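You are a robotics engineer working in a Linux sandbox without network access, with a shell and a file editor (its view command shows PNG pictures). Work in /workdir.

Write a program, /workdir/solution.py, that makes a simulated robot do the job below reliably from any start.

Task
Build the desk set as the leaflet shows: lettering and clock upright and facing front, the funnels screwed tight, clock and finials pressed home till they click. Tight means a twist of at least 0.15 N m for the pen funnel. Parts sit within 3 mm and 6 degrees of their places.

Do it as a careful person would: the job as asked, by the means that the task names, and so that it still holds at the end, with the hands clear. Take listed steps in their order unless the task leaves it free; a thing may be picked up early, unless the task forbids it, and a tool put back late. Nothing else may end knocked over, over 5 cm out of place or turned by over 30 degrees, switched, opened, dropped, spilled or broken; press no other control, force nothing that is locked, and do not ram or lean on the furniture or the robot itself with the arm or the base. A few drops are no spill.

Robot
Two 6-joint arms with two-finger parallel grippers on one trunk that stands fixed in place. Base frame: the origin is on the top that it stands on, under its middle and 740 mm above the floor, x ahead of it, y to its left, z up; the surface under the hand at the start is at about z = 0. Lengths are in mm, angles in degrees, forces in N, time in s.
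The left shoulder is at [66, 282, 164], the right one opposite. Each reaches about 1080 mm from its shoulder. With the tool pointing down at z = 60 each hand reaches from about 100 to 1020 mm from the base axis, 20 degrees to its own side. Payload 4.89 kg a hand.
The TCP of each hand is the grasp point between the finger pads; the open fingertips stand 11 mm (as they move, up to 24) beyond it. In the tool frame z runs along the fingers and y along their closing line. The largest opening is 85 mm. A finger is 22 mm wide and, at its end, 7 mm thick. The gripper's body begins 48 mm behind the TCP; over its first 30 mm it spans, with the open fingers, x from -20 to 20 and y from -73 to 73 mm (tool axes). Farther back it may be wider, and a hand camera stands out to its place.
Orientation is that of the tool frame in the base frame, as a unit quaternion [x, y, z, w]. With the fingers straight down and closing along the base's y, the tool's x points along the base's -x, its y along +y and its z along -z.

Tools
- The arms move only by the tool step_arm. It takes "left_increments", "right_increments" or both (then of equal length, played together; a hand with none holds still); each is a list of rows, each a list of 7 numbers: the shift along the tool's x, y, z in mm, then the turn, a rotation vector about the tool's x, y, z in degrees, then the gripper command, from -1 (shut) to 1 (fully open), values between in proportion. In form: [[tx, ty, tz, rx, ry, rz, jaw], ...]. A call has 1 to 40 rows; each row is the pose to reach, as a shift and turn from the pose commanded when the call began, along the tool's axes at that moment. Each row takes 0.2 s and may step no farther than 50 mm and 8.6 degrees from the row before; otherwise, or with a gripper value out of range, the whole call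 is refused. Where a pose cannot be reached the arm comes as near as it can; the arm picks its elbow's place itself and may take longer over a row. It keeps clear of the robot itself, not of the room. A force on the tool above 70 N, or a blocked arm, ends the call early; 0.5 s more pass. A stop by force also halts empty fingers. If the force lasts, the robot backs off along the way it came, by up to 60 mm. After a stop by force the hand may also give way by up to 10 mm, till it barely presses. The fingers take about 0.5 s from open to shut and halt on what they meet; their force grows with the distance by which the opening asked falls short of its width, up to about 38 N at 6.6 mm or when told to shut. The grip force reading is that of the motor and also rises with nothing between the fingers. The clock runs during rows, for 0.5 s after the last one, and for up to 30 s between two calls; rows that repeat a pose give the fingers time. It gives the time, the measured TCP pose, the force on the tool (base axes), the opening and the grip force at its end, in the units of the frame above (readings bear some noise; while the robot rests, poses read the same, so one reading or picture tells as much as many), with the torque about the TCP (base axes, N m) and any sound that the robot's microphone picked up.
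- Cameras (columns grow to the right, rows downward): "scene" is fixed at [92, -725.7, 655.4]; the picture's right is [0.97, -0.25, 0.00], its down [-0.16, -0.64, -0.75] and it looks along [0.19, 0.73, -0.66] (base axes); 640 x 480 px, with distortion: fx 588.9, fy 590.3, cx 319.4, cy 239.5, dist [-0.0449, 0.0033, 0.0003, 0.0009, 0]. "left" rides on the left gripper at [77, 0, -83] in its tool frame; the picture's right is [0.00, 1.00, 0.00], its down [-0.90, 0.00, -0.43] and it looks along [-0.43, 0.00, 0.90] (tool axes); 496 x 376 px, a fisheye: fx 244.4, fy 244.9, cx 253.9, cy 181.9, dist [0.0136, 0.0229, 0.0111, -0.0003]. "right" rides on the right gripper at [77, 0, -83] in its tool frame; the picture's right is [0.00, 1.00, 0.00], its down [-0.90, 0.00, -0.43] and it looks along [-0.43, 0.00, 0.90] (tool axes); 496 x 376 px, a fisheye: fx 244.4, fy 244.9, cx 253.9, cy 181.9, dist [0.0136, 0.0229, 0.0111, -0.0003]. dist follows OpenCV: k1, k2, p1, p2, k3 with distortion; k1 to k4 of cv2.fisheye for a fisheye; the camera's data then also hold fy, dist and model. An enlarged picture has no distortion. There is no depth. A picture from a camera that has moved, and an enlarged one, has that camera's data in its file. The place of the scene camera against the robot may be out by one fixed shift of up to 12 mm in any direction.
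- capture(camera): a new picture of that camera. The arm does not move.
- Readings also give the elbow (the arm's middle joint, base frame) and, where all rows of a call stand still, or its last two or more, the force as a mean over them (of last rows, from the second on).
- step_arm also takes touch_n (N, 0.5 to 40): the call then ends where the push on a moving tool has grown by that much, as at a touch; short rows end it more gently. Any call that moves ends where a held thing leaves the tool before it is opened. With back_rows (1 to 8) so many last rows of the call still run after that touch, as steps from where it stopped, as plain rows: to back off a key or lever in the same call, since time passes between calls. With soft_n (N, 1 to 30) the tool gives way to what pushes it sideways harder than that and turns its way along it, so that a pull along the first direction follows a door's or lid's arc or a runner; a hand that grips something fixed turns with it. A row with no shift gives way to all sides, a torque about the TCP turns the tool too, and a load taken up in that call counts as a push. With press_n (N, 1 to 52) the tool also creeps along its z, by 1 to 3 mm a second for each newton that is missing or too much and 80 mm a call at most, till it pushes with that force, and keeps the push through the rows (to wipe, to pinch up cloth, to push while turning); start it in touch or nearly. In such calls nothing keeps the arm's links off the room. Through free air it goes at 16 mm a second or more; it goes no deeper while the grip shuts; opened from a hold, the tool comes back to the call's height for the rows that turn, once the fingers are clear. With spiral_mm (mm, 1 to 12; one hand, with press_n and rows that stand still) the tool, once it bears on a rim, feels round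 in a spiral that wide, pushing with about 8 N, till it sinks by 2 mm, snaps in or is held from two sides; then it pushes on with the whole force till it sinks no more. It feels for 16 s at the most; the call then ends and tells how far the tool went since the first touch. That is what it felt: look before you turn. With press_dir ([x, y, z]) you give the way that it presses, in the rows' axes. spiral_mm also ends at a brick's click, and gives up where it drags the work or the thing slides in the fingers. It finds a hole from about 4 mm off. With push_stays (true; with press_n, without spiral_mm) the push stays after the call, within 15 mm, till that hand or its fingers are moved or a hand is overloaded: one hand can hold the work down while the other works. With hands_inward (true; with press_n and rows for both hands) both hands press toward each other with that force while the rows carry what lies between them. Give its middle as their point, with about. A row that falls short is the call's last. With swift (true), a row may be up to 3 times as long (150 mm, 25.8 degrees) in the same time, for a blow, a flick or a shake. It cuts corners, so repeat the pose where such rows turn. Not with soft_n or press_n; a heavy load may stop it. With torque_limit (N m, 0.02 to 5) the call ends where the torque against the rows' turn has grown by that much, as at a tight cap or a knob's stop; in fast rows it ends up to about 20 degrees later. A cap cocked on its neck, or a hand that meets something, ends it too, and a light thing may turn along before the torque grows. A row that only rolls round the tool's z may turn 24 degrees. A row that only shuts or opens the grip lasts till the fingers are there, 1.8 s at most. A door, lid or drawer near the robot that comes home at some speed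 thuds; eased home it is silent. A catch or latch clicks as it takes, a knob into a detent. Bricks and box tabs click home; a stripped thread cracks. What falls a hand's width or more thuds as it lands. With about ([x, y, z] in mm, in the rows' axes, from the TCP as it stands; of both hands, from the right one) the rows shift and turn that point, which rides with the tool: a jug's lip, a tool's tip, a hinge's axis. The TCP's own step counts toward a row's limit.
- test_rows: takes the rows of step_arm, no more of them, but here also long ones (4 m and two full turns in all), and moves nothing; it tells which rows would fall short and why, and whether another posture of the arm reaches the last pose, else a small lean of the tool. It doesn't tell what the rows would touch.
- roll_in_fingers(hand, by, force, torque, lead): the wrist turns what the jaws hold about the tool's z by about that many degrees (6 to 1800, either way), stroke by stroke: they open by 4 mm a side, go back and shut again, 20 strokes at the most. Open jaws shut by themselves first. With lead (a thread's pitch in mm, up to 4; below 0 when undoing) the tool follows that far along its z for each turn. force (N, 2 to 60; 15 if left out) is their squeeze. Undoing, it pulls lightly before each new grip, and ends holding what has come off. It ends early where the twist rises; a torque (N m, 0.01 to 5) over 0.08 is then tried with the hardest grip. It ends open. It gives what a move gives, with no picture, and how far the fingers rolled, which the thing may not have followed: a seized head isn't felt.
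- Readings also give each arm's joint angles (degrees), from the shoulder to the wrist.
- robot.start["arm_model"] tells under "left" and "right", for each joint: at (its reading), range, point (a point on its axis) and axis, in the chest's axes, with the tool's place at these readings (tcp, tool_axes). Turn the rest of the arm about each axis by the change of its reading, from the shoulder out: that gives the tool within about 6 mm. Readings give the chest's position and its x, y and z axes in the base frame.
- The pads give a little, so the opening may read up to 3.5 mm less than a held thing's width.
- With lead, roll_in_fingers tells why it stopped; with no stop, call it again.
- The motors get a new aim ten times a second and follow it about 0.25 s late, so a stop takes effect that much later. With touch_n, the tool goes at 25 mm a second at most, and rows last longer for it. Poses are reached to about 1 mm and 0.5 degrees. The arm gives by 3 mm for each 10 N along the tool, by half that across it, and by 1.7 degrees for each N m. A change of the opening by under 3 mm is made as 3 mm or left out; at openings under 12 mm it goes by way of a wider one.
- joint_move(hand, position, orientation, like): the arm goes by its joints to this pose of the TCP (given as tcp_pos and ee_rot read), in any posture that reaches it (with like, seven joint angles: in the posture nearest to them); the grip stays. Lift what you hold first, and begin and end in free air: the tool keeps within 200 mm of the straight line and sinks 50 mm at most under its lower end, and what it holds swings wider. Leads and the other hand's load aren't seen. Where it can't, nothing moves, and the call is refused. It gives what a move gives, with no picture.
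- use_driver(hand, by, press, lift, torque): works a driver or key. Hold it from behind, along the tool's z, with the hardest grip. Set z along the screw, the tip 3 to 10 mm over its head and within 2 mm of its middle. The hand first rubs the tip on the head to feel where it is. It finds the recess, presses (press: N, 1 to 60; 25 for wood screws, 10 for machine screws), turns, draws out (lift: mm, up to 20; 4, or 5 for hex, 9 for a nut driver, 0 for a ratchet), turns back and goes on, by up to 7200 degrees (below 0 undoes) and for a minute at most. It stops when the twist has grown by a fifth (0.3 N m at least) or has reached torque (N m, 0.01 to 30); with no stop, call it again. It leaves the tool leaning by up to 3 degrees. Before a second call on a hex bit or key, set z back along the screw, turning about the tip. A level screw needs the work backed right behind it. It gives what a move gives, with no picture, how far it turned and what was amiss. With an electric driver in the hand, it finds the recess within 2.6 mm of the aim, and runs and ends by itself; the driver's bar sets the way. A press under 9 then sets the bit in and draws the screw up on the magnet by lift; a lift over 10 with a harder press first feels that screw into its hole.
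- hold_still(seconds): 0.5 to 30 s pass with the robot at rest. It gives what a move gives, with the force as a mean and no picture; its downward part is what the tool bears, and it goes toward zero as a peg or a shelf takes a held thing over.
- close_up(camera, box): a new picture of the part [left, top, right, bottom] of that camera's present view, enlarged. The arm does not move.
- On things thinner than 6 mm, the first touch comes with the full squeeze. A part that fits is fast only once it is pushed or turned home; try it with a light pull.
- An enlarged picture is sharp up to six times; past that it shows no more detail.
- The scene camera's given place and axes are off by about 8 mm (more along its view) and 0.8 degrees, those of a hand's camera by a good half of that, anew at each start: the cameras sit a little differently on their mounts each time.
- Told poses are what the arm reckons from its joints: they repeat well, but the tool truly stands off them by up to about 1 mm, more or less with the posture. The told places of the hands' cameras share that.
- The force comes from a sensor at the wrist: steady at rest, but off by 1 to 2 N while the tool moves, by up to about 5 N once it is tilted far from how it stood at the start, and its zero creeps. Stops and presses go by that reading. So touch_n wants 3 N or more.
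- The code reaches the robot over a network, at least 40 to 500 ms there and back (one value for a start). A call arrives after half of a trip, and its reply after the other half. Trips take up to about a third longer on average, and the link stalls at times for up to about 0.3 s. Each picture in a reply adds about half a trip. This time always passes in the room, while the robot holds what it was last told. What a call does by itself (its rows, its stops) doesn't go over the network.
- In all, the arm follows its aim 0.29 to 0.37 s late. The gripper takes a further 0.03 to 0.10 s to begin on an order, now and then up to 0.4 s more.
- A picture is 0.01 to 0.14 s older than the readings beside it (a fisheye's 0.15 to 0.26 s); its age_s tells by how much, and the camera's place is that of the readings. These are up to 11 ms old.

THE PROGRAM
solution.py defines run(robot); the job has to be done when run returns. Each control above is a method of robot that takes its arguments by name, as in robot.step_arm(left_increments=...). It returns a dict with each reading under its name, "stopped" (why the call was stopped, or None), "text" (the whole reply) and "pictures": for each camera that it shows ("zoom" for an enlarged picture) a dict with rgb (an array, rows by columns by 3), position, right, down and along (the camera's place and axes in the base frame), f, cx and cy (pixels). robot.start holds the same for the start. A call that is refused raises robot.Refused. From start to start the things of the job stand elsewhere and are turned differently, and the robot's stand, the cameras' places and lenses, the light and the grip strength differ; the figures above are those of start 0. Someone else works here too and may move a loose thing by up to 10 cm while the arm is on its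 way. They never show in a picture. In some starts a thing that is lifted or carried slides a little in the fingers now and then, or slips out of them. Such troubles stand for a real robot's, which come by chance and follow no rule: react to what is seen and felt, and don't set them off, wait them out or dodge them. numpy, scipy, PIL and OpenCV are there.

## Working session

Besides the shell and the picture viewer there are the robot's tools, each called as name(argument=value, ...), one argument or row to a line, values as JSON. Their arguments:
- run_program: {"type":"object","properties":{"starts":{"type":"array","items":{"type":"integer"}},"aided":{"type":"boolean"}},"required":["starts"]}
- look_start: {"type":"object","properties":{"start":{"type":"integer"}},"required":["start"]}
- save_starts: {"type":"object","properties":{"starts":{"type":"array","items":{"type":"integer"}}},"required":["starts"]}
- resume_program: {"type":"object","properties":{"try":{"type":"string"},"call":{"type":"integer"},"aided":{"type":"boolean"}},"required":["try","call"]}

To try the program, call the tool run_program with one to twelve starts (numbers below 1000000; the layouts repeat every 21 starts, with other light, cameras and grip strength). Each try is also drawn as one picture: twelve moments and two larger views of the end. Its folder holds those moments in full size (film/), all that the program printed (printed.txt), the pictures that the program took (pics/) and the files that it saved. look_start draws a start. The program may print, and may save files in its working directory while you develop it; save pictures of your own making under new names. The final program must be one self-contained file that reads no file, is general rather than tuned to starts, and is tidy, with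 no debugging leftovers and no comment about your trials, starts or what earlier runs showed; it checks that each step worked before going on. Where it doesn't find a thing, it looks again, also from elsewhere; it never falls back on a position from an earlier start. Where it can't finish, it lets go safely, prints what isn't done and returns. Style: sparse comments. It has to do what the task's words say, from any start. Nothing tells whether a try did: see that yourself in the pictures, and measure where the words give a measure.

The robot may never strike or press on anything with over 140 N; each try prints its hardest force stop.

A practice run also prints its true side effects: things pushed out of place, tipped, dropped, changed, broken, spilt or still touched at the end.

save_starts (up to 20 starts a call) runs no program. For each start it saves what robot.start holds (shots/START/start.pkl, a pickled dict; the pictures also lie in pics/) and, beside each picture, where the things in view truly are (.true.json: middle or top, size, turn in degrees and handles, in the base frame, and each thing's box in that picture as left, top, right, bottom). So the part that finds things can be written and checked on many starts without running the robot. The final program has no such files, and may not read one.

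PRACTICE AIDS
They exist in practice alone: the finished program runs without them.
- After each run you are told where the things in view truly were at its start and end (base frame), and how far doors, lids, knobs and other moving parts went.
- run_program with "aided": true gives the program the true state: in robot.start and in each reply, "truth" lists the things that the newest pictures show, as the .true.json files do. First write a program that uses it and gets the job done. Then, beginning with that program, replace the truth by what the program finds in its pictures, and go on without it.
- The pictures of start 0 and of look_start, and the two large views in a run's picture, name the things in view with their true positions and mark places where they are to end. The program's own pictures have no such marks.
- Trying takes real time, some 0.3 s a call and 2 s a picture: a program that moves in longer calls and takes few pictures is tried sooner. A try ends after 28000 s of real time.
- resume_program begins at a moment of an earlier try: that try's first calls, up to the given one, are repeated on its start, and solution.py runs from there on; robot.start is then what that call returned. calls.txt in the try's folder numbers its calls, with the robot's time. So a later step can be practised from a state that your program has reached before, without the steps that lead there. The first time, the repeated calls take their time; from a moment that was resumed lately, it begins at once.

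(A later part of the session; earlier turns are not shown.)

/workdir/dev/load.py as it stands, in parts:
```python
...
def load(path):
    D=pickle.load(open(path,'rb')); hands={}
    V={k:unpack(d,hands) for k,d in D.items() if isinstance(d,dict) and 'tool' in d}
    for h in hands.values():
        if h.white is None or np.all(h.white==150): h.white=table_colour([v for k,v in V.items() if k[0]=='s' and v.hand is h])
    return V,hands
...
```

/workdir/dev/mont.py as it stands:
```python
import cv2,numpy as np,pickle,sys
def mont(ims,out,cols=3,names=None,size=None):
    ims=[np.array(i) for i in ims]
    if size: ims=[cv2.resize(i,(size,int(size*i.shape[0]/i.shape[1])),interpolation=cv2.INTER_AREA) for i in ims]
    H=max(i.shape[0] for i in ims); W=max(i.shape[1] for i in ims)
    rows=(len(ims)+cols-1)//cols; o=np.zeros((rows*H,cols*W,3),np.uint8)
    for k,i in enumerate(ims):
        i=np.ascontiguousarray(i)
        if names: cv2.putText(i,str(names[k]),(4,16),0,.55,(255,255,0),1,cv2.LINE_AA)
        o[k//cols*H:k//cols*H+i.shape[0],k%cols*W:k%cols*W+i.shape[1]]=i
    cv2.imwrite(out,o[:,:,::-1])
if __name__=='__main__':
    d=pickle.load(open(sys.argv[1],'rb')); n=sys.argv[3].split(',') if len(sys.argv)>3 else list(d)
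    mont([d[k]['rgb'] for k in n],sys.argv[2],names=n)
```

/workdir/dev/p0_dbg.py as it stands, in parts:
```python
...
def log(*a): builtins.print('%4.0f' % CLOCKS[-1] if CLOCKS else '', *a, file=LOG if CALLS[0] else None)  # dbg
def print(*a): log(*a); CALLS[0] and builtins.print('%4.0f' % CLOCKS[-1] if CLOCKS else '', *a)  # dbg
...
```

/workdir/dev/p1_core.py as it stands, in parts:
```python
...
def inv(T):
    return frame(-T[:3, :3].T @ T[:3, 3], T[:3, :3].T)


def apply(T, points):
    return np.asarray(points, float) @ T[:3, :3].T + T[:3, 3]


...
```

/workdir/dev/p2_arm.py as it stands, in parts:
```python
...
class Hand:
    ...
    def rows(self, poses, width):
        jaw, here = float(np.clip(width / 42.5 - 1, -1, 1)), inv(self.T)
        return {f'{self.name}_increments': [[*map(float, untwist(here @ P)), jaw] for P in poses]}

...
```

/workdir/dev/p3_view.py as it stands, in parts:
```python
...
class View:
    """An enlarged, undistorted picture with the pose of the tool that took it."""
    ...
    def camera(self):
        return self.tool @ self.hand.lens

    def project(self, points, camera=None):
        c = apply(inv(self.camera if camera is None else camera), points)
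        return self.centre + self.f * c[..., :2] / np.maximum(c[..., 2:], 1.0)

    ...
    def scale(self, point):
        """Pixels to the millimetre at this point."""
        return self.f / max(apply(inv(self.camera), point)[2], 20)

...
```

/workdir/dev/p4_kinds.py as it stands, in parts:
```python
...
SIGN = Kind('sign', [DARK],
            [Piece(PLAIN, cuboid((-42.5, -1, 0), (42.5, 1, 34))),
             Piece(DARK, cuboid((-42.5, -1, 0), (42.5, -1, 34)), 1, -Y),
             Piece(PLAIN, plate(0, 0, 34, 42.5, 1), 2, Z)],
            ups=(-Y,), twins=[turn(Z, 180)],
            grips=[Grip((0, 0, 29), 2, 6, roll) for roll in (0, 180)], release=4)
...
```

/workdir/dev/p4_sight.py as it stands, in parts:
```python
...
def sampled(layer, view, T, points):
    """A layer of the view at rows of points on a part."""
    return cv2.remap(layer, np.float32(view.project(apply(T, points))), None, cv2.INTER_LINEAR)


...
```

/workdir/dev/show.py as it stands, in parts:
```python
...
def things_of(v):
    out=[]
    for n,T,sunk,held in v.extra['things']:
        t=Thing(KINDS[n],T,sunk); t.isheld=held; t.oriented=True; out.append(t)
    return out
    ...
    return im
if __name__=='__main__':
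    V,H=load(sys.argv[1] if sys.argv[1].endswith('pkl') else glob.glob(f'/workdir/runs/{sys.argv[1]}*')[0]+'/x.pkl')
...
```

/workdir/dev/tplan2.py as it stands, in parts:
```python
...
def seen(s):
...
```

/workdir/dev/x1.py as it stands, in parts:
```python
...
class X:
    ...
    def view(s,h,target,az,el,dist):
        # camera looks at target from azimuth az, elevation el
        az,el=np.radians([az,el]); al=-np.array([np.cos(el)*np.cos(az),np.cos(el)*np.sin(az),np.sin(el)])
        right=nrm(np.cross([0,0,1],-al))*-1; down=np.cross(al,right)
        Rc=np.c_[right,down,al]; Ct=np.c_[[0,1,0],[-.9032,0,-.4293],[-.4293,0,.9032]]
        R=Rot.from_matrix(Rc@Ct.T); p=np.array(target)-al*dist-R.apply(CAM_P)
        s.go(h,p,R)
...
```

View /tmp/o.png

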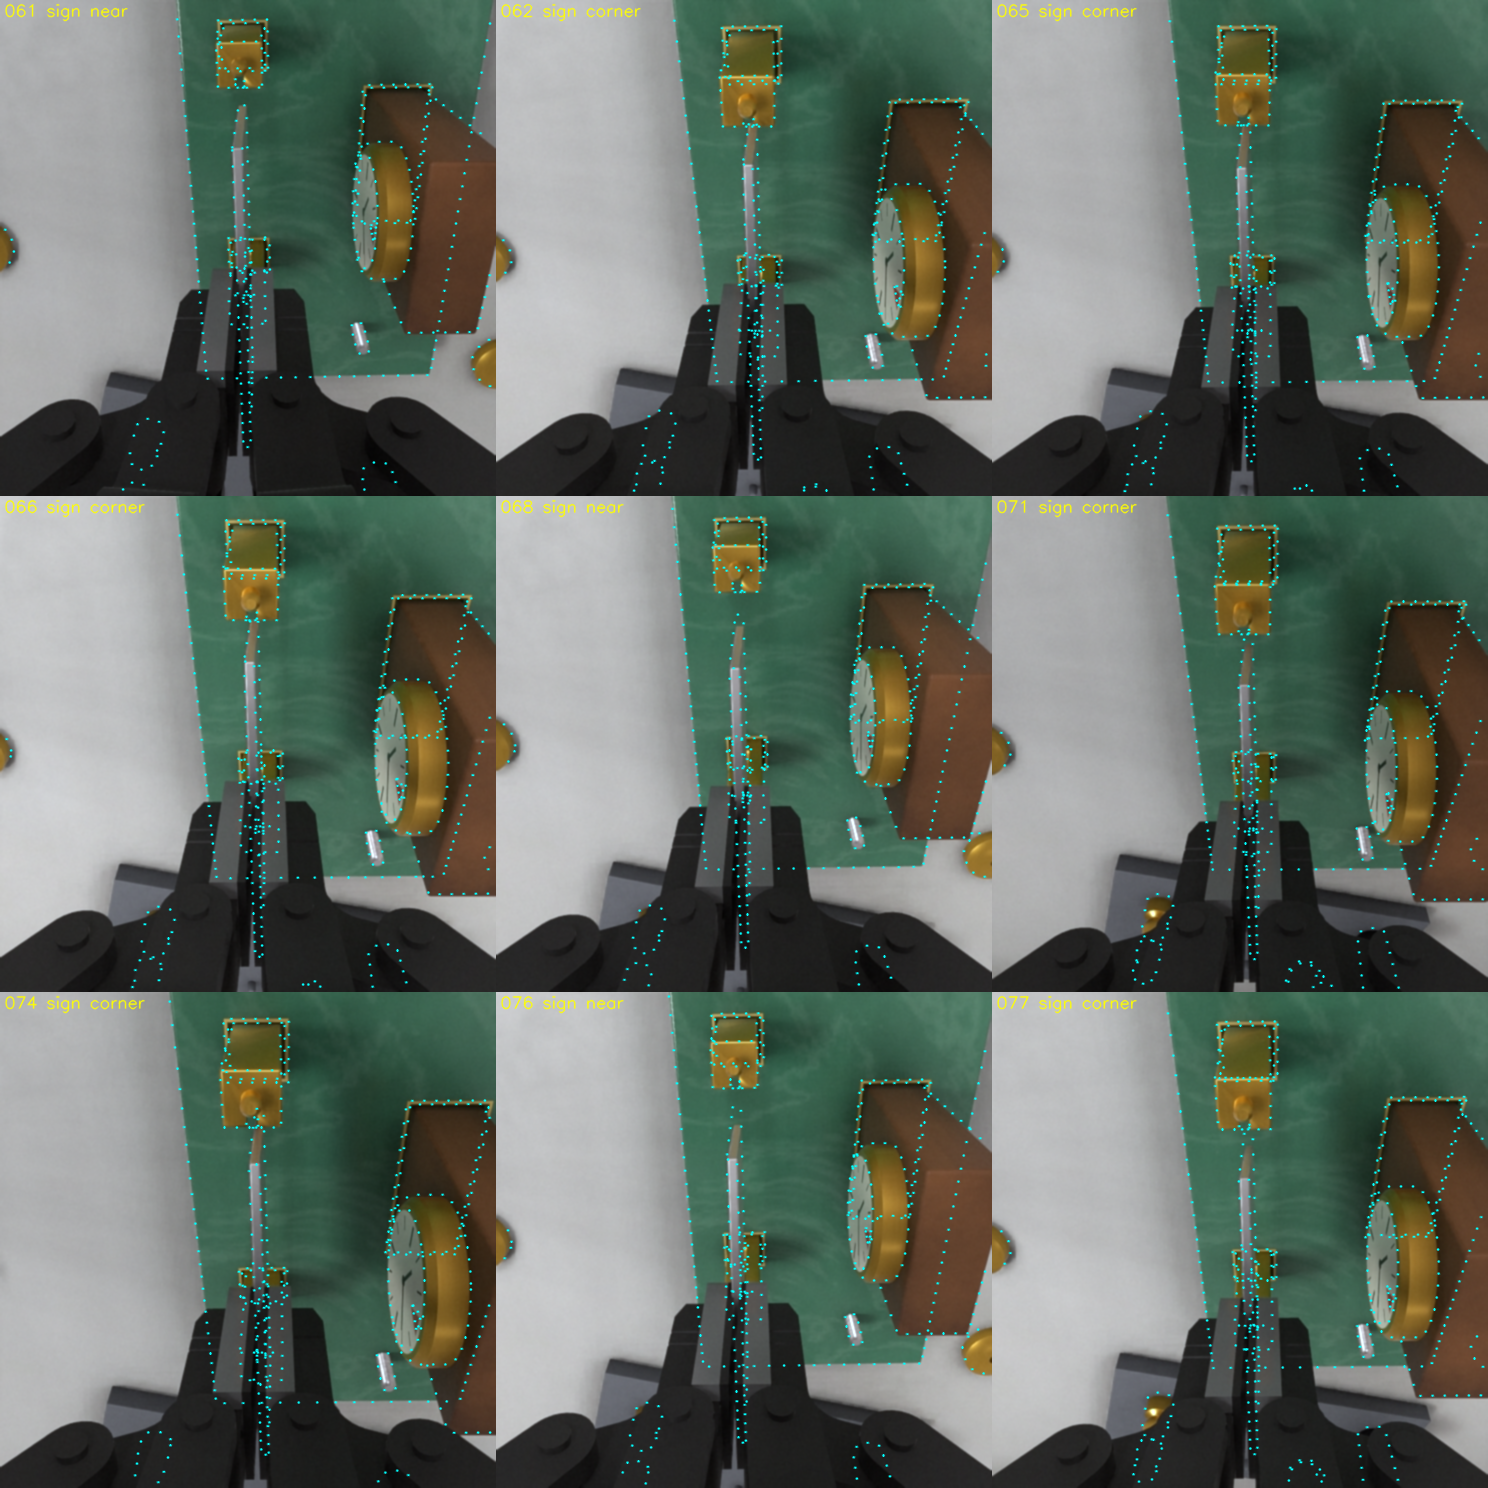

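```bash
cd /workdir && cat dev/p3_view.py dev/p4_sight.py; grep -n -A14 "^SIGN" dev/p4_kinds.py
```

```text
# ---------------------------------------------------------------- pictures

PLAIN, GOLD, WOOD, RED, GREEN, DARK, PALE, SLATE = range(8)


def ramp(value, low, high):
    return np.clip((value - low) / (high - low), 0, 1)


def table_colour(views):
    """The colour of the bare table, which fills most of these views."""
    pixels = np.vstack([v.rgb[::6, ::6].reshape(-1, 3) for v in views]).astype(float) + 1
    light = pixels.sum(1)
    pixels = pixels[light > np.percentile(light, 45)]
    return np.median(pixels / pixels[:, 1:2], axis=0) * np.median(pixels[:, 1])


class View:
    """An enlarged, undistorted picture with the pose of the tool that took it."""

    def __init__(self, picture, hand):
        self.rgb, self.f = picture['rgb'], picture['f']
        self.centre = np.array([picture['cx'], picture['cy']])
        axes = Rotation.from_matrix(np.c_[picture['right'], picture['down'], picture['along']]).as_matrix()
        told = frame(picture['position'], axes)
        hand.mounts.append(untwist(inv(hand.T @ LENS) @ told))
        self.tool = told @ inv(LENS @ twist(np.mean(hand.mounts[:18], axis=0)))
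        self.hand, self.width = hand, hand.width
        self.masks = {}

    @property
    def camera(self):
        return self.tool @ self.hand.lens

    def project(self, points, camera=None):
        c = apply(inv(self.camera if camera is None else camera), points)
        return self.centre + self.f * c[..., :2] / np.maximum(c[..., 2:], 1.0)

    def rays(self, uv):
        d = (np.asarray(uv, float) - self.centre) / self.f
        return unit(np.concatenate([d, np.ones(d.shape[:-1] + (1,))], -1) @ self.camera[:3, :3].T)

    def on_level(self, uv, z):
        d, o = self.rays(uv), self.camera[:3, 3]
        return o + d * (z - o[2]) / np.minimum(d[..., 2:], -1e-3)

    def scale(self, point):
        """Pixels to the millimetre at this point."""
        return self.f / max(apply(inv(self.camera), point)[2], 20)

    def shows(self, point, margin=0):
        uv = self.project(point)
        return np.all((uv > margin) & (uv < np.array(self.rgb.shape[1::-1]) - margin))

    @property
    def balanced(self):
        if 'rgb' not in self.masks:
            self.masks['rgb'] = cv2.GaussianBlur(self.rgb / self.hand.white, (0, 0), 0.8).astype(np.float32)
        return self.masks['rgb']

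    def mask(self, colour):
        """How much each pixel looks like this colour, from 0 to 255."""
        if colour not in self.masks:
            r, g, b = np.moveaxis(self.balanced + 0.05, 2, 0)
            warm, yellow, light = np.log(r / g), np.log(g / b), np.maximum(r, g) - 0.05
            gold = ramp(yellow - 1.3 * np.maximum(np.abs(warm - 0.07) - 0.07, 0), 0.07, 0.22)
            soft = {GOLD: gold,
                    WOOD: ramp(warm, 0.06, 0.17) * ramp(yellow, 0.01, 0.08) * (1 - gold),
                    RED: ramp(warm - yellow, 0.3, 0.65),
                    GREEN: ramp(-warm, 0.08, 0.24) * ramp(yellow, -0.02, 0.06),
                    DARK: ramp(-np.log(light + 0.02), 0.95, 1.35) * ramp(np.abs(warm), 0.3, 0.15),
                    PALE: ramp(np.minimum(g, b), 0.55, 0.95) * ramp(yellow, 0.3, 0.15),
                    SLATE: ramp(-yellow, 0.025, 0.065) * ramp(light, 0.95, 0.75) * ramp(np.abs(warm), 0.2, 0.12)}
            self.masks.update({k: np.uint8(255 * m) for k, m in soft.items()})
        return self.masks[colour]

    @property
    def fingers(self):
        if 'fingers' not in self.masks:
            self.masks['fingers'] = cover = np.zeros(self.rgb.shape[:2], np.uint8)
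            spheres = carried(self.tool, finger_beads(self.width))
            for uv, bead in zip(self.project(spheres[:, :3]), spheres):
                cv2.circle(cover, np.int32(uv).tolist(), int((bead[3] + 1.2) * self.scale(bead[:3])), 1, -1)
        return self.masks['fingers']


def snap(hand, points=None, box=None):
    """Takes a close-up that holds all the points, or the given box of the hand camera's picture."""
    optics = hand.optics
    rows, columns = optics['rgb'].shape[:2]
    if box is None:
        c = apply(inv(hand.T @ hand.lens), points)
        angle = np.arctan2(np.hypot(c[:, 0], c[:, 1]), c[:, 2])
        angle = angle * (1 + sum(k * angle ** (2 * i + 2) for i, k in enumerate(optics['dist'])))
        uv = [optics['cx'], optics['cy']] + optics['f'] * angle[:, None] * unit(c[:, :2])
        half = min(max(np.ptp(uv, axis=0).max() / 2, 36), rows / 2 - 1)
        middle = np.clip((uv.min(0) + uv.max(0)) / 2, half, [columns - 1 - half, rows - 1 - half])
        box = np.r_[middle - half, middle + half]
    picture = hand.robot.close_up(camera=hand.name, box=[int(v) for v in box])['pictures']['zoom']
    return View(picture, hand)


# ---------------------------------------------------------------- fitting outlines

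HIDDEN, OWN = 255, 16


def sketch(view, camera, T, pieces, sunk):
    """The pieces' outlines in a view, in drawing order, as (piece, corners in the room, corners in the picture)."""
    eye, drawn = apply(inv(T), camera[:3, 3]), []
    for piece in sorted(pieces, key=lambda p: (p.layer, -np.linalg.norm(p.middle - eye))):
        if piece.face is not None and unit(eye - piece.middle) @ piece.face < 0.04:
            continue
        points = apply(T, piece.points)
        if points[:, 2].max() > sunk:
            points[:, 2] = np.maximum(points[:, 2], sunk)
            uv = np.clip(view.project(points, camera), -6000, 6000)
            hull = cv2.convexHull(np.float32(uv), returnPoints=False)[:, 0]
            drawn.append((piece, points[hull], uv[hull]))
    return drawn


def paint(canvas, uv, value, origin=0):
    cv2.fillConvexPoly(canvas, np.int32(np.round((uv - origin) * 8)), int(value), cv2.LINE_8, 3)


def backdrop(view, thing, others):
    """The colours of other things behind this one, and where something stands before it."""
    behind = np.zeros(view.rgb.shape[:2], np.uint8)
    before = view.fingers.copy()
    eye = view.camera[:3, 3]
    depth = np.linalg.norm(thing.middle - eye) if thing and not thing.kind.fixture else np.inf
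    for other in others:
        if other is not thing and not other.kind.fixture and view.shows(other.middle_in(view), -300):
            nearer = np.linalg.norm(other.middle_in(view) - eye) < depth
            for piece, _, uv in sketch(view, view.camera, other.pose_in(view), other.pieces, other.sunk):
                paint(*((before, uv, 1) if nearer else (behind, uv, piece.colour)))
    return behind, cv2.dilate(before, np.ones((5, 5), np.uint8))


def outline(view, camera, T, thing, scene):
    """Points on each piece's visible edges: in the room, in the picture, their normals, and if the colour ends there."""
    drawn = sketch(view, camera, T, thing.pieces, thing.sunk)
    canvas, colours = scene[0].copy(), np.arange(256)
    for k, (piece, _, uv) in enumerate(drawn):
        paint(canvas, uv, OWN + k)
        colours[OWN + k] = piece.colour
    canvas[scene[1] > 0] = HIDDEN
    canvas = np.pad(canvas[4:-4, 4:-4], 4, constant_values=HIDDEN)
    found = []
    for k, (piece, points, uv) in enumerate(drawn):
        sides = np.roll(uv, -1, 0) - uv
        ends = np.r_[0, np.cumsum(np.linalg.norm(sides, axis=1))]
        if ends[-1] < 12:
            continue
        count = int(np.clip(ends[-1] / 6, 16, 240))
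        along = (np.arange(count) + 0.5) * ends[-1] / count
        side = np.searchsorted(ends, along) - 1
        share = ((along - ends[side]) / np.diff(ends)[side])[:, None]
        P = points[side] + share * (np.roll(points, -1, 0) - points)[side]
        at, normal = view.project(P, camera), unit(sides[side][:, ::-1] * [1, -1])
        normal *= np.sign(dot(normal, at - uv.mean(0)))
        inner, outer = (canvas[tuple(np.clip(np.round(at + s * normal).astype(int), 0, len(canvas) - 1).T[::-1])]
                        for s in (-1.4, 1.8))
        border = colours[outer] != piece.colour
        keep = (inner == OWN + k) & (outer < OWN + k) & (P[:, 2] > thing.sunk + 0.3)
        keep &= border | (piece.colour == PLAIN) | (piece.face is not None)
        if keep.any():
            found.append((piece, P[keep], at[keep], normal[keep], border[keep]))
    return found


def find_edges(view, piece, at, normal, border, reach):
    """For each point, the way in pixels to the edge along its normal, and how surely it is that edge."""
    half = int(np.ceil(reach)) + 4
    steps = np.arange(-half, half + 1.0)
    u, v = np.float32(at.T[:, :, None] + normal.T[:, :, None] * steps)
    colour = cv2.remap(view.balanced, u, v, cv2.INTER_LINEAR, borderMode=cv2.BORDER_REPLICATE)
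    slope = np.linalg.norm(colour[:, 4:-2] - colour[:, 2:-4], axis=2)
    sure = ramp(slope, 0.015, 0.06)
    if piece.colour != PLAIN or piece.against:
        like = cv2.remap(view.mask(piece.against or piece.colour), u, v, cv2.INTER_LINEAR, borderMode=cv2.BORDER_REPLICATE)
        like = like / (-255 if piece.against else 255)
        drop = np.maximum(like[:, :-6] - like[:, 6:], like[:, 1:-5] - like[:, 5:-1])
        sure = sure * np.where(border[:, None] | bool(piece.against), np.clip(2 * drop + 0.1, 0.02, 1), 1)
    score = np.sqrt(slope) * sure * np.exp(-0.7 * (steps[3:-3] / max(reach, 2)) ** 2)
    rows, best = np.arange(len(at)), np.clip(score.argmax(1), 1, score.shape[1] - 2)
    for _ in range(2):
        best = np.clip(best + np.argmax([slope[rows, best + d] for d in (-1, 0, 1)], 0) - 1, 1, score.shape[1] - 2)
    a, b, c = (slope[rows, best + d] for d in (-1, 0, 1))
    return steps[3 + best] + np.clip(0.5 * (c - a) / np.maximum(2 * b - a - c, 1e-6), -1, 1), sure[rows, best]


def fit(thing, views, spread, others=(), reaches=(5, 3, 1.5, 0.8, 0.6), axes=np.eye(3), loose=0.25):
    """The pose that lays the thing's edges on those in the views, and the share of edges that were found.

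    spread tells how far the pose may be from the thing's present one (three shifts and three turns about the axes).
    loose is how far each view but the last may be off. In each view the outline may also be a little fat or lean.
    """
    T, centre = thing.T.copy(), thing.pivot
    scenes = [backdrop(v, thing, others) for v in views]
    both = np.kron(np.eye(2), axes)
    give = np.array([[loose, loose, 0.12]] * (len(views) - 1) + [[0.05, 0.05, 0.12]])
    prior = np.diag(np.r_[np.zeros(6), give.ravel() ** -2.0])
    prior[:6, :6] = both @ np.diag(np.array(spread, float) ** -2) @ both.T
    slips, shares = np.zeros((len(views), 3)), []
    for reach in reaches:
        middle = apply(T, centre)
        H, shares = prior.copy(), []
        g = -prior @ np.r_[middle - apply(thing.T, centre), rotvec(T @ inv(thing.T)), slips.ravel()]
        for k, view in enumerate(views):
            across = np.linalg.svd(unit(middle - view.camera[:3, 3])[None])[2][1:]
            camera, scale = moved(view.camera, -slips[k, :2] @ across), view.scale(middle)
            rows = []
            for piece, P, at, normal, border in outline(view, camera, T, thing, scenes[k]):
                way, sure = find_edges(view, piece, at, normal, border, max(reach * scale, 2))
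                m = np.c_[normal, -dot(normal, at - view.centre) / view.f] @ camera[:3, :3].T
                fat = np.full(len(P), 1.0 if piece.face is None else 0.0)
                error = way * apply(inv(camera), P)[:, 2] / view.f - fat * slips[k, 2]
                rows.append(np.c_[m, np.radians(np.cross(P - middle, m)), m @ across.T, fat, error, sure, 0 * fat + piece.trust])
            if not rows:
                continue
            rows = np.vstack(rows)
            J, (error, sure, trust) = rows[:, :9], rows[:, 9:].T
            noise = 0.07 + 0.35 / scale
            weight = trust * sure / (1 + (error / max(0.45 * reach, 2 * noise)) ** 2) * min(1, 25 / len(rows)) / noise ** 2
            own = np.r_[0:6, 6 + 3 * k:9 + 3 * k]
            H[np.ix_(own, own)] += J.T @ (J * weight[:, None])
            g[own] += J.T @ (weight * error)
            shares.append(np.average((sure > 0.35) * (np.abs(error) < 0.2 + 1.3 / scale), weights=trust) * min(1, len(rows) / 12))
        step = np.linalg.solve(H, g)
        T = frame(middle + step[:3]) @ turn(step[3:6], 1) @ frame(-middle) @ T
        slips += step[6:].reshape(-1, 3)
    return T, float(np.mean(sorted(shares)[len(shares) // 3:])) if shares else 0.0


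def stencil(view, thing, T, scene=None):
    """Weights that pick out the thing's main colour at this pose: their corner, the weights, and the colours drawn."""
    drawn = sketch(view, view.camera, T, thing.pieces, thing.sunk)
    corners = np.vstack([uv for _, _, uv in drawn])
    rim = int(np.clip(2.0 * view.scale(T[:3, 3]), 2, 8))
    low = np.clip(corners.min(0) - rim - 2, 0, len(view.rgb)).astype(int)
    high = np.clip(corners.max(0) + rim + 3, 0, len(view.rgb)).astype(int)
    if np.prod(high - low) < 0.6 * np.prod(np.ptp(corners, axis=0)) + 20:
        return None
    window = np.s_[low[1]:high[1], low[0]:high[0]]
    canvas = np.zeros(high[::-1] - low[::-1], np.uint8) if scene is None else scene[0][window].copy()
    for piece, _, uv in drawn:
        paint(canvas, uv, OWN + piece.colour, low)
    key = thing.kind.colours[0]
    whole = np.count_nonzero(canvas == OWN + key)
    if scene is not None:
        canvas[scene[1][window] > 0] = HIDDEN
    inside = canvas == OWN + key
    if np.count_nonzero(inside) < max(0.4 * whole, 8):
        return None
    border = cv2.dilate(np.uint8(inside), np.ones((2 * rim + 1,) * 2, np.uint8)).astype(bool)
    border &= (canvas % OWN != key) & (canvas != HIDDEN) & (canvas != OWN + PLAIN)
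    return window, np.float32(inside / inside.sum() - border / max(border.sum(), 1)) / 255, canvas


def cover(view, thing, T, scene=None):
    """How well the thing's colours at this pose fill their places in the view and end there; None if it is out of sight."""
    found = stencil(view, thing, T, scene)
    if found is None:
        return None
    window, weights, canvas = found
    key, *others = thing.kind.colours
    score = float(np.sum(view.mask(key)[window] * weights))
    second = max(others, key=lambda colour: np.sum(canvas == OWN + colour), default=None)
    if second and np.any(canvas == OWN + second):
        score *= 0.3 + 0.7 * ramp(view.mask(second)[window][canvas == OWN + second].mean(), 30, 170)
    return score


def sampled(layer, view, T, points):
    """A layer of the view at rows of points on a part."""
    return cv2.remap(layer, np.float32(view.project(apply(T, points))), None, cv2.INTER_LINEAR)


def mark_seen(kind, T, view):
    """How much the view speaks for (above zero) or against the part's mark being where this pose puts it."""
    light = np.log(0.1 + view.balanced[..., 1])
    if kind is PILLAR:
        inside, outside = sampled(light, view, T, [[(r, side * y, 52) for r in np.linspace(3.8, 6.2, 6) for side in (1, -1)]
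                                                   for y in (0.85, 1.95)])
        return 3 * abs(np.mean(outside - inside))
    facing = ramp(-unit(apply(inv(T), view.camera[:3, 3]) - kind.middle)[1], 0.15, 0.35)
    if kind is CASE:
        spokes = [[r * heading(a) for r in np.linspace(16, 23, 15)] for a in ANY_ROLL]
        seen = np.median(np.ptp(sampled(light, view, T @ RECESS, spokes), axis=1)) / 0.22
    else:
        letters = [[(x, -1, z) for x in np.linspace(-30, 30, 90)] for z in np.linspace(14, 22, 8)]
        seen = sampled(view.mask(GOLD), view, T, letters).mean() / 20
    return 1.5 * facing * min(seen - 1, 1)


def calibrate(hand, base, views):
    """Finds where the hand's camera truly sits from its views of the base's sockets; returns the base's pose."""
    def found(view, x, y):
        marks = Thing(SOCKETS, base.T @ shift(x, y))
        marks.T = fit(marks, [view], (9, 9, 7, 0.3, 0.3, 2), reaches=(10, 8, 5, 3, 1.5))[0]
        return fit(marks, [view], (5, 5, 5, 2, 2, 2), reaches=(1.5, 1, 0.6, 0.6))

    corners, seen = np.vstack([p.points for p in FRAMES[::2]]), []
    for view in views:
        T, share = max((found(view, *at) for at in itertools.product((0, -9, 9), repeat=2)), key=lambda f: f[1])
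        if share > 0.6:
            seen.append((view, view.project(apply(T, corners))))
    if len(seen) < 4:
        raise Trouble(f'the {hand.name} camera does not see the sockets well enough')
    spread = np.r_[50, 50, 0.7, 0.15, 0.15, 10, 4, 4, 7, 0.5, 0.5, 0.5, np.tile([0.15, 0.15, 0.15, 0.06, 0.06, 0.06], len(seen))]
    level = upright(base.T[:3, 3] * [1, 1, 0], yaw_of(base.T))

    def errors(x):
        points, lens = apply(level @ twist(x[:6]), corners), LENS @ twist(x[6:12])
        return np.concatenate([x / spread] + [(v.project(points, v.tool @ twist(off) @ lens) - uv).ravel() / 0.12
                                              for (v, uv), off in zip(seen, x[12:].reshape(-1, 6))])

    x = least_squares(errors, np.zeros(len(spread)), max_nfev=12).x
    hand.lens = LENS @ twist(x[6:12])
    return level @ twist(x[:6])
211:SIGN = Kind('sign', [DARK],
212-            [Piece(PLAIN, cuboid((-42.5, -1, 0), (42.5, 1, 34))),
213-             Piece(DARK, cuboid((-42.5, -1, 0), (42.5, -1, 34)), 1, -Y),
214-             Piece(PLAIN, plate(0, 0, 34, 42.5, 1), 2, Z)],
215-            ups=(-Y,), twins=[turn(Z, 180)],
216-            grips=[Grip((0, 0, 29), 2, 6, roll) for roll in (0, 180)], release=4)
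217-FINIAL = Kind('finial', [GOLD],
218-              [Piece(GOLD, lathe((8, 0), (8, 8.85), (3.6, 11.3))), Piece(GOLD, ball(7.45, 17.4))],
219-              [rod(8, 0, 25)], ups=(Z, (1, 0, -0.05)),
220-              grips=[Grip((0, 0, 6), 16, 4, roll) for roll in ANY_ROLL],
221-              turning=slantwise(16, (16.5, 19), (6.6, 5)) + crosswise(16, (11, 3, 20), (5.5, 2.5))
222-              + endwise(12.4, 25, (6, 3)) + leaning(1, 16, (20, -20, 35)))
223-ROSETTE = Kind('rosette', [GOLD],
224-               [Piece(GOLD, lathe((16, 0), (16, 6), (10, 8), (3.5, 9))), Piece(GOLD, lathe((3.46, 9)), 1, Z, trust=0.5)],
225-               [rod(16, 0, 9)], ups=(Z, (0.67, 0, 0.74)),
```

```bash
cd /workdir && cat dev/load.py dev/p0_dbg.py | head -110; cat > dev/mksigns.py <<'E'
from show import *
out=[]
for r in sorted(glob.glob('/workdir/runs/03[1-9]_*')+glob.glob('/workdir/runs/04*')):
    if not os.path.exists(r+'/x.pkl'): continue
    try: V,H=load(r+'/x.pkl')
    except Exception as e: print(r,e); continue
    for k,v in V.items():
        if k[4:] in('sign near','sign corner'):
            t=[t for t in things_of(v) if t.kind is SIGN]
            if t:
                v.masks={}
                out.append((r.split('/')[-1],k,v,t[0].T))
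    print(r,len(out))
for _,_,v,_ in out:
    v.hand.robot=None
pickle.dump([(r,k,dict(rgb=v.rgb,f=v.f,centre=v.centre,tool=v.tool,width=v.width,lens=v.hand.lens,white=v.hand.white,extra=v.extra),T) for r,k,v,T in out],open('/workdir/dev/signs.pkl','wb'))
E
sed -i '1i import os' dev/mksigns.py; ./py dev/mksigns.py | tail -3; ls -la dev/signs.pkl
```

```text
import sys,pickle,types,glob,time,json; sys.path[:0]=['/workdir','/workdir/dev']
import numpy as np
import solution as S
from solution import *
from mont import mont
np.set_printoptions(precision=2,suppress=True,linewidth=200)
def unpack(d,hands):
    if 'png' in d: d['rgb']=cv2.imdecode(d.pop('png'),1)
    v=View.__new__(View); v.__dict__.update({k:d[k] for k in('rgb','f','centre','tool','width')}); v.masks={}; v.extra=d
    if d['name'] not in hands: hands[d['name']]=types.SimpleNamespace(name=d['name'],white=d.get('white'))
    hands[d['name']].lens=d['lens'].copy()
    v.hand=hands[d['name']]; return v
def load(path):
    D=pickle.load(open(path,'rb')); hands={}
    V={k:unpack(d,hands) for k,d in D.items() if isinstance(d,dict) and 'tool' in d}
    for h in hands.values():
        if h.white is None or np.all(h.white==150): h.white=table_colour([v for k,v in V.items() if k[0]=='s' and v.hand is h])
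    return V,hands
PAL=np.array([[200,200,200],[255,200,0],[150,80,30],[255,0,0],[0,160,0],[0,0,0],[255,255,255],[80,80,255]],np.uint8)
def labels(v):
    m=np.array([np.full(v.rgb.shape[:2],127)]+[v.mask(c) for c in range(1,8)]); return PAL[m.argmax(0)]
RUNS={3:'012_start3',13:'012_start13',8:'013_start8',5:'013_start5',12:'013_start12',7:'013_start7',17:'014_start17',16:'014_start16'}
def truth(s):
    th={}
    for c in ['scene','left','right']:
        for t in json.load(open(f'/workdir/shots/{s%21}/pics/000_{c}.true.json'))['things']: th[(t['name'],tuple(t['centre']))]=t
    return list(th.values())
def overlay(v,things,im=None,edges=False,others=()):
    im=np.ascontiguousarray(np.uint8(np.clip(v.balanced*170,0,255))) if im is None else im
    for t in things:
        for piece,P,at,n,_ in outline(v,v.camera,t.pose_in(v),t,backdrop(v,t,others)):
            for a in at: cv2.circle(im,np.int32(a*8).tolist(),7,(0,255,255),-1,cv2.LINE_AA,3)
    return im
import pickle, time, base64, types  # dbg
import numpy as np  # dbg
np.set_printoptions(precision=2, suppress=True, linewidth=200)  # dbg
SAVED, CLOCKS, CALLS, RESUME, TRUTH = {}, [], [0], None, {}  # dbg
STEPS, STOP, SKIP = [], None, ()  # dbg
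def exit(): raise SystemExit  # dbg
import builtins, io  # dbg
LOG = io.StringIO()  # dbg
def log(*a): builtins.print('%4.0f' % CLOCKS[-1] if CLOCKS else '', *a, file=LOG if CALLS[0] else None)  # dbg
def print(*a): log(*a); CALLS[0] and builtins.print('%4.0f' % CLOCKS[-1] if CLOCKS else '', *a)  # dbg
def keep(v, name, things=()):  # dbg
    import cv2  # dbg
    SAVED['%03d %s' % (sum('tool' in d for d in SAVED.values()), name)] = dict(png=cv2.imencode('.png', v.rgb)[1], f=v.f, centre=v.centre, tool=v.tool, width=v.width, name=v.hand.name, lens=v.hand.lens, white=v.hand.white,  # dbg
        things=[(t.kind.name, t.pose_in(v).copy(), t.sunk, t.holder is v.hand) for t in things])  # dbg
class Counted:  # dbg
    def __init__(self, robot):  # dbg
        self.robot, self.Refused, self.start = robot, robot.Refused, dict(robot.start)  # dbg
        if RESUME:  # dbg
            self.start.update(RESUME['start']); CALLS[0] = RESUME['call']  # dbg
    def __getattr__(self, name):  # dbg
        def call(**kw):  # dbg
            r = getattr(self.robot, name)(**kw); CALLS[0] += 1  # dbg
            if r.get('truth'): TRUTH['last'] = r['truth']  # dbg
            return r  # dbg
        return call  # dbg
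def mark(cell, steps, name, **more):  # dbg
    ts = cell.things  # dbg
    at = lambda t: next((k for k, u in enumerate(ts) if u is t), None)  # dbg
    s = cell.robot.start  # dbg
    SAVED['ckpt %d %s' % (CALLS[0], name)] = dict(call=CALLS[0], more=more, fixed=list(cell.fixed), base=at(cell.base),  # dbg
        start=dict(arm_model=s['arm_model'], pictures={n: {**s['pictures'][n], 'rgb': s['pictures'][n]['rgb'] * 0} for n in ('left', 'right')}),  # dbg
        things=[(t.kind.name, t.T.copy(), t.sunk, at(t.seat), t.settled) for t in ts], steps=[(at(p.thing), 0) for p in steps],  # dbg
        hands=[(h.lens, h.white, list(h.mounts), h.asked, h.held and (at(h.held.thing), h.held.pose, h.held.width, h.held.point)) for h in cell.hands])  # dbg
    log('ckpt', CALLS[0], name)  # dbg
def restore(cell, steps):  # dbg
    R = RESUME  # dbg
    kinds = {k.name: k for k in globals().values() if isinstance(k, Kind)}  # dbg
    ts = cell.things = [Thing(kinds[n], T, sunk) for n, T, sunk, _, _ in R['things']]  # dbg
    get = lambda k: None if k is None else ts[k]  # dbg
    for t, (*_, seat, settled) in zip(ts, R['things']): t.seat, t.settled, t.oriented, t.fitted = get(seat), settled, seat == R['base'], seat == R['base']  # dbg
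    if len(R['steps']) < len(steps): steps.pop(1); steps[0].kind = CASED_CLOCK  # dbg
    for p, (k, done) in zip(steps, R['steps']): p.thing = get(k)  # dbg
    cell.base, cell.fixed = get(R['base']), R['fixed']  # dbg
    for h in cell.hands: h.calibrated = True  # dbg
    for h, (h.lens, h.white, h.mounts, h.asked, held) in zip(cell.hands, R['hands']):  # dbg
        if held: h.held = Load(ts[held[0]], *(tuple(held[1:]) + (ts[held[0]].kind.grips[0].point,))[:3]); ts[held[0]].holder = h; ts[held[0]].oriented = True  # dbg
    return R['more']  # dbg
def truths(*words):  # dbg
    for t in TRUTH.get('last', ()):  # dbg
        if any(w in t['name'] for w in words): log('    true', t['name'], t['centre'], 'yaw', t['yaw'], 'tilt', t['tilt'])  # dbg
def balk(hand, reply):  # dbg
    other = Hand(hand.robot, 'left' if hand.name == 'right' else 'right'); other.reply = reply  # dbg
    a, b = arm_beads(hand, hand.q, hand.width), arm_beads(other, other.q, other.width)  # dbg
    d = np.linalg.norm(a[:, None, :3] - b[:, :3], axis=2) - a[:, 3:] - b[:, 3]  # dbg
    log('    balk', hand.name, hand.q.round(1).tolist(), other.q.round(1).tolist(), hand.width, other.width, 'gap %.1f' % d.min(), np.unravel_index(d.argmin(), d.shape), 'trunk %.1f' % block_gap(TRUNK, a[6:]))  # dbg
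 /workdir/runs/043_start36 389
 /workdir/runs/043_start45 395
 /workdir/runs/043_start58 400
-rw-r--r-- 1 agent agent 296690901 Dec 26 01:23 dev/signs.pkl
```

```bash
cd /workdir && cat > dev/signs.py <<'E'
from show import *
def signs():
    out=[]
    for r,k,d,T in pickle.load(open('/workdir/dev/signs.pkl','rb')):
        v=View.__new__(View); v.__dict__.update({x:d[x] for x in('rgb','f','centre','tool','width')}); v.masks={}; v.extra=d['extra']
        v.hand=types.SimpleNamespace(lens=d['lens'],white=d['white'])
        out.append((r,k,v,T))
    return out
def strip(v,T):
    near=np.sign((inv(v.tool)@T)[0,0])
    c=np.vstack([[(near*x,0,34) for x in np.arange(10,42.5,.25)],[(near*42.5,0,z) for z in np.arange(34,-40,-.5)]])
    P=c[:,None]+np.linspace(-5,5,41)[:,None]*Y*near
    return np.uint8(np.clip(sampled(v.balanced,v,T,P)*190,0,255))[::-1]
if __name__=='__main__':
    A=signs(); seen={}; rows=[]
    for r,k,v,T in A:
        kk=(r,k[4:])
        if kk in seen: continue
        seen[kk]=1; s=strip(v,T).copy(); s[79:81,:4]=s[147:149,:4]=(255,0,0)
        if k[4:]=='sign near': cv2.putText(s,r[1:3]+'_'+r[9:],(0,272),0,.33,(255,255,0))
        rows.append(np.pad(s,((0,2),(0,2),(0,0))))
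    n=36; rows+=[rows[0]*0]*(-len(rows)%n)
    im=np.vstack([np.hstack(rows[i:i+n]) for i in range(0,len(rows),n)])
    cv2.imwrite('/tmp/o.png',im[...,::-1]); print(im.shape)
E
./py dev/signs.py
```

```text
 (560, 1548, 3)
```

View /tmp/o.png

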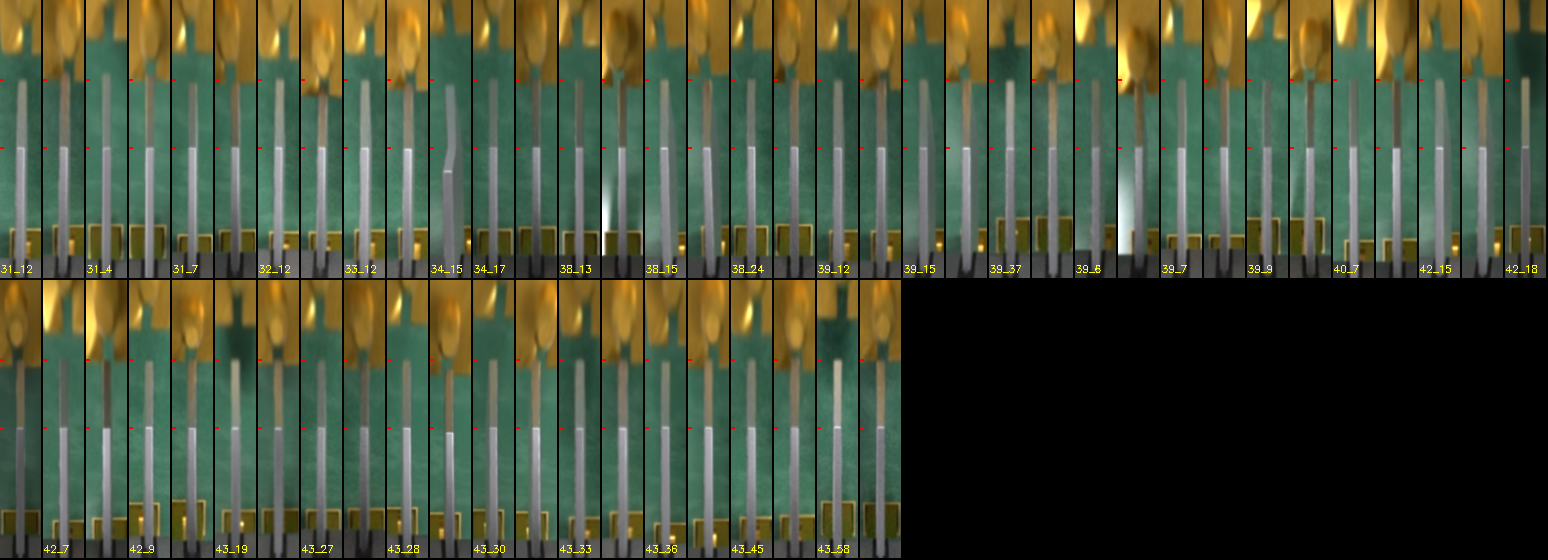

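```bash
cd /workdir && cat > /tmp/t2.py <<'E'
from signs import *
import matplotlib
E
./py /tmp/t2.py 2>&1 | tail -1; cat > /tmp/t2.py <<'E'
from signs import *
A=signs(); seen={}
ims=[]
for r,k,v,T in A:
    if (r,k[4:]) in seen: continue
    seen[(r,k[4:])]=1
    near=np.sign((inv(v.tool)@T)[0,0])
    def col(P): return np.log(sampled(v.balanced,v,T,np.array([P],float))[0].mean(0)+.05)
    t=col([(near*x,0,34) for x in (39,40,41)]); e=col([(near*42.5,0,z) for z in (26,28,30)]); e2=col([(near*42.5,0,z) for z in (4,6,8)]); b=col([(near*42.5,0,z) for z in (-4,-5,-6)])
    f=lambda c:np.array([c[1],c[1]-c[0],c[1]-c[2]])
    if k[4:]=='sign near' or len(seen)%8==0: print(r[1:3],r[9:].rjust(2),k[9:11],'%.1f'%v.scale(apply(T,(near*42.5,0,0))),f(t),f(e),f(e2),f(b))
E
./py /tmp/t2.py
```

```text
ModuleNotFoundError: No module named 'matplotlib'
 31 12 ne 3.9 [-0.13 -0.01 -0.03] [-0.26  0.06  0.06] [-0.26  0.02  0.11] [-0.65  0.47  0.2 ]
 31  4 ne 3.8 [-0.24 -0.01 -0.04] [-0.31  0.1   0.06] [-0.31  0.06  0.09] [-0.44  0.44  0.2 ]
 31  7 ne 3.9 [-0.06 -0.   -0.03] [-0.42  0.06  0.08] [-0.45  0.02  0.14] [-0.53  0.47  0.22]
 32 12 ne 3.9 [-0.05 -0.02 -0.03] [-0.17  0.05  0.08] [-0.16 -0.01  0.14] [-0.55  0.43  0.19]
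 32 12 co 3.8 [-0.01 -0.01 -0.03] [-0.28 -0.09  0.19] [-0.74 -0.16  0.41] [-0.06 -0.23  0.79]
 33 12 ne 3.9 [ 0.01 -0.01 -0.03] [-0.14  0.07  0.07] [-0.15  0.02  0.12] [-0.55  0.49  0.19]
 34 15 ne 3.8 [-0.25  0.05  0.  ] [-0.28  0.07  0.01] [-0.32  0.12  0.04] [-0.58  0.5   0.21]
 34 17 ne 3.9 [-0.24  0.   -0.03] [-0.47  0.1   0.07] [-0.51  0.09  0.1 ] [-0.7   0.53  0.22]
 38 13 ne 3.9 [-0.27 -0.01 -0.03] [-0.63  0.07  0.13] [-0.6   0.02  0.17] [-0.62  0.5   0.21]
 38 15 ne 3.8 [-0.17 -0.01 -0.03] [-0.3   0.09  0.06] [-0.26 -0.01  0.16] [-0.59  0.53  0.21]
 38 24 ne 3.9 [-0.11 -0.   -0.03] [-0.4   0.06  0.08] [-0.41  0.04  0.12] [-0.69  0.48  0.2 ]
 39 12 ne 3.9 [-0.24 -0.01 -0.03] [-0.37  0.05  0.07] [-0.36 -0.    0.14] [-0.8   0.5   0.22]
 39 15 ne 3.8 [-0.28 -0.01 -0.03] [-0.41  0.09  0.05] [-0.4   0.01  0.13] [-0.64  0.5   0.21]
 39 37 ne 3.8 [-0.25 -0.   -0.03] [-0.14  0.01  0.01] [-0.11 -0.04  0.09] [-0.93  0.51  0.23]
 39  6 ne 3.8 [-0.3  -0.01 -0.04] [-0.49  0.05  0.08] [-0.49  0.01  0.17] [-0.55  0.45  0.19]
 39  7 ne 3.9 [-0.04 -0.   -0.03] [-0.39  0.07  0.08] [-0.41  0.03  0.11] [-0.52  0.48  0.21]
 39  9 ne 3.8 [-0.25 -0.01 -0.04] [-0.5   0.15  0.09] [-0.54  0.09  0.13] [-0.51  0.51  0.22]
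 40  7 ne 3.9 [-0.05 -0.01 -0.04] [-0.43  0.07  0.1 ] [-0.5   0.08  0.13] [-0.42  0.47  0.2 ]
 42 15 ne 3.9 [-0.15 -0.01 -0.03] [-0.29  0.1   0.05] [-0.28  0.02  0.13] [-0.56  0.51  0.2 ]
 42 18 ne 3.9 [-0.57 -0.01 -0.02] [-0.39  0.02  0.17] [-0.33 -0.06  0.25] [-1.27  0.45  0.23]
 42  7 ne 4.0 [-0.15 -0.01 -0.04] [-0.56  0.08  0.1 ] [-0.62  0.07  0.09] [-0.53  0.46  0.21]
 42  9 ne 3.8 [-0.09 -0.   -0.03] [-0.3   0.05  0.09] [-0.3  -0.01  0.14] [-0.52  0.51  0.21]
 43 19 ne 3.9 [-0.22 -0.   -0.03] [-0.19  0.05  0.11] [-0.13 -0.03  0.19] [-1.12  0.48  0.26]
 43 27 ne 3.9 [-0.19 -0.01 -0.02] [-0.45  0.08  0.08] [-0.46  0.05  0.1 ] [-0.68  0.48  0.21]
 43 28 ne 3.9 [-0.06  0.01 -0.03] [-0.41  0.04  0.1 ] [-0.39 -0.03  0.16] [-0.52  0.53  0.22]
 43 30 ne 3.9 [-0.17 -0.01 -0.03] [-0.39  0.01  0.12] [-0.36 -0.04  0.19] [-0.66  0.48  0.22]
 43 33 ne 3.9 [-0.25 -0.01 -0.03] [-0.35  0.06  0.07] [-0.34  0.02  0.1 ] [-0.84  0.46  0.21]
 43 36 ne 3.9 [-0.19 -0.01 -0.03] [-0.37  0.07  0.09] [-0.32  0.01  0.15] [-0.65  0.3   0.25]
 43 45 ne 3.9 [-0.06 -0.   -0.03] [-0.34  0.05  0.1 ] [-0.35  0.01  0.14] [-0.68  0.48  0.21]
 43 58 ne 3.9 [-0.17  0.   -0.03] [-0.07 -0.03  0.06] [-0.03 -0.05  0.13] [-0.99  0.53  0.18]
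```

```bash
cd /workdir && cat > /tmp/t3.py <<'E'
from signs import *
from scipy.ndimage import gaussian_filter1d
def sign_corners(view, T):
    near = np.sign((inv(view.tool) @ T)[0, 0])
    path = view.project(apply(T, [(near * 20, 0, 34), (near * 42.5, 0, 34), (near * 42.5, 0, 0), (near * 42.5, 0, -70)]))
    rows = np.arange(min(path[0, 1], len(view.rgb) - 1), max(path[-1, 1], 0), -0.5)
    uv = np.c_[np.interp(-rows, -path[:, 1], path[:, 0]), rows]
    colour = cv2.remap(view.balanced, np.float32(uv + np.outer((-1, 0, 1), (1, 0))[:, None]), None, cv2.INTER_LINEAR)
    r, g, b = np.log(colour.mean(0) + 0.05).T
    length = 2 * (path[1, 1] - path[2, 1])
    lower = np.argmax((g - r > 0.27) | (g - b > 0.55))
    step = np.linalg.norm(gaussian_filter1d([g, 3 * (g - r), 3 * (g - b)], 3, order=1), axis=0)
    span = np.arange(max(lower - int(1.8 * length), 0), max(lower - int(0.35 * length), 1))
    upper = span[np.argmax(step[span])]
    return view.rays(uv[[upper, lower]]), step[upper], (lower-upper)/length
A=signs(); ref={}; last=None
for r,k,v,T in A:
    if r not in ref: ref[r]=inv(v.tool)@T; print('\n'+r[1:3],r[9:],end=': ')
    T=v.tool@ref[r]; near=np.sign(ref[r][0,0])
    rays,st,ln=sign_corners(v,T)
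    C=apply(T,[(near*42.5,0,34),(near*42.5,0,0)])-v.camera[:3,3]
    off=np.cross(C,rays)@v.tool[:3,1]
    print(('N%.1f/%.1f'%tuple(off) if k[9]=='n' else '%.1f'%off[0]).replace('-0.0','0').replace('0.0','0'),end=' ')
E
./py /tmp/t3.py
```

```text
Traceback (most recent call last):
  File "/tmp/t3.py", line 18, in <module>
    if r not in ref: ref[r]=inv(v.tool)@T; print('\n'+r[1:3],r[9:],end=': ')
                                           ~~~~~^^^^^^^^^^^^^^^^^^^^^^^^^^^^
TypeError: print() got an unexpected keyword argument 'end'
```

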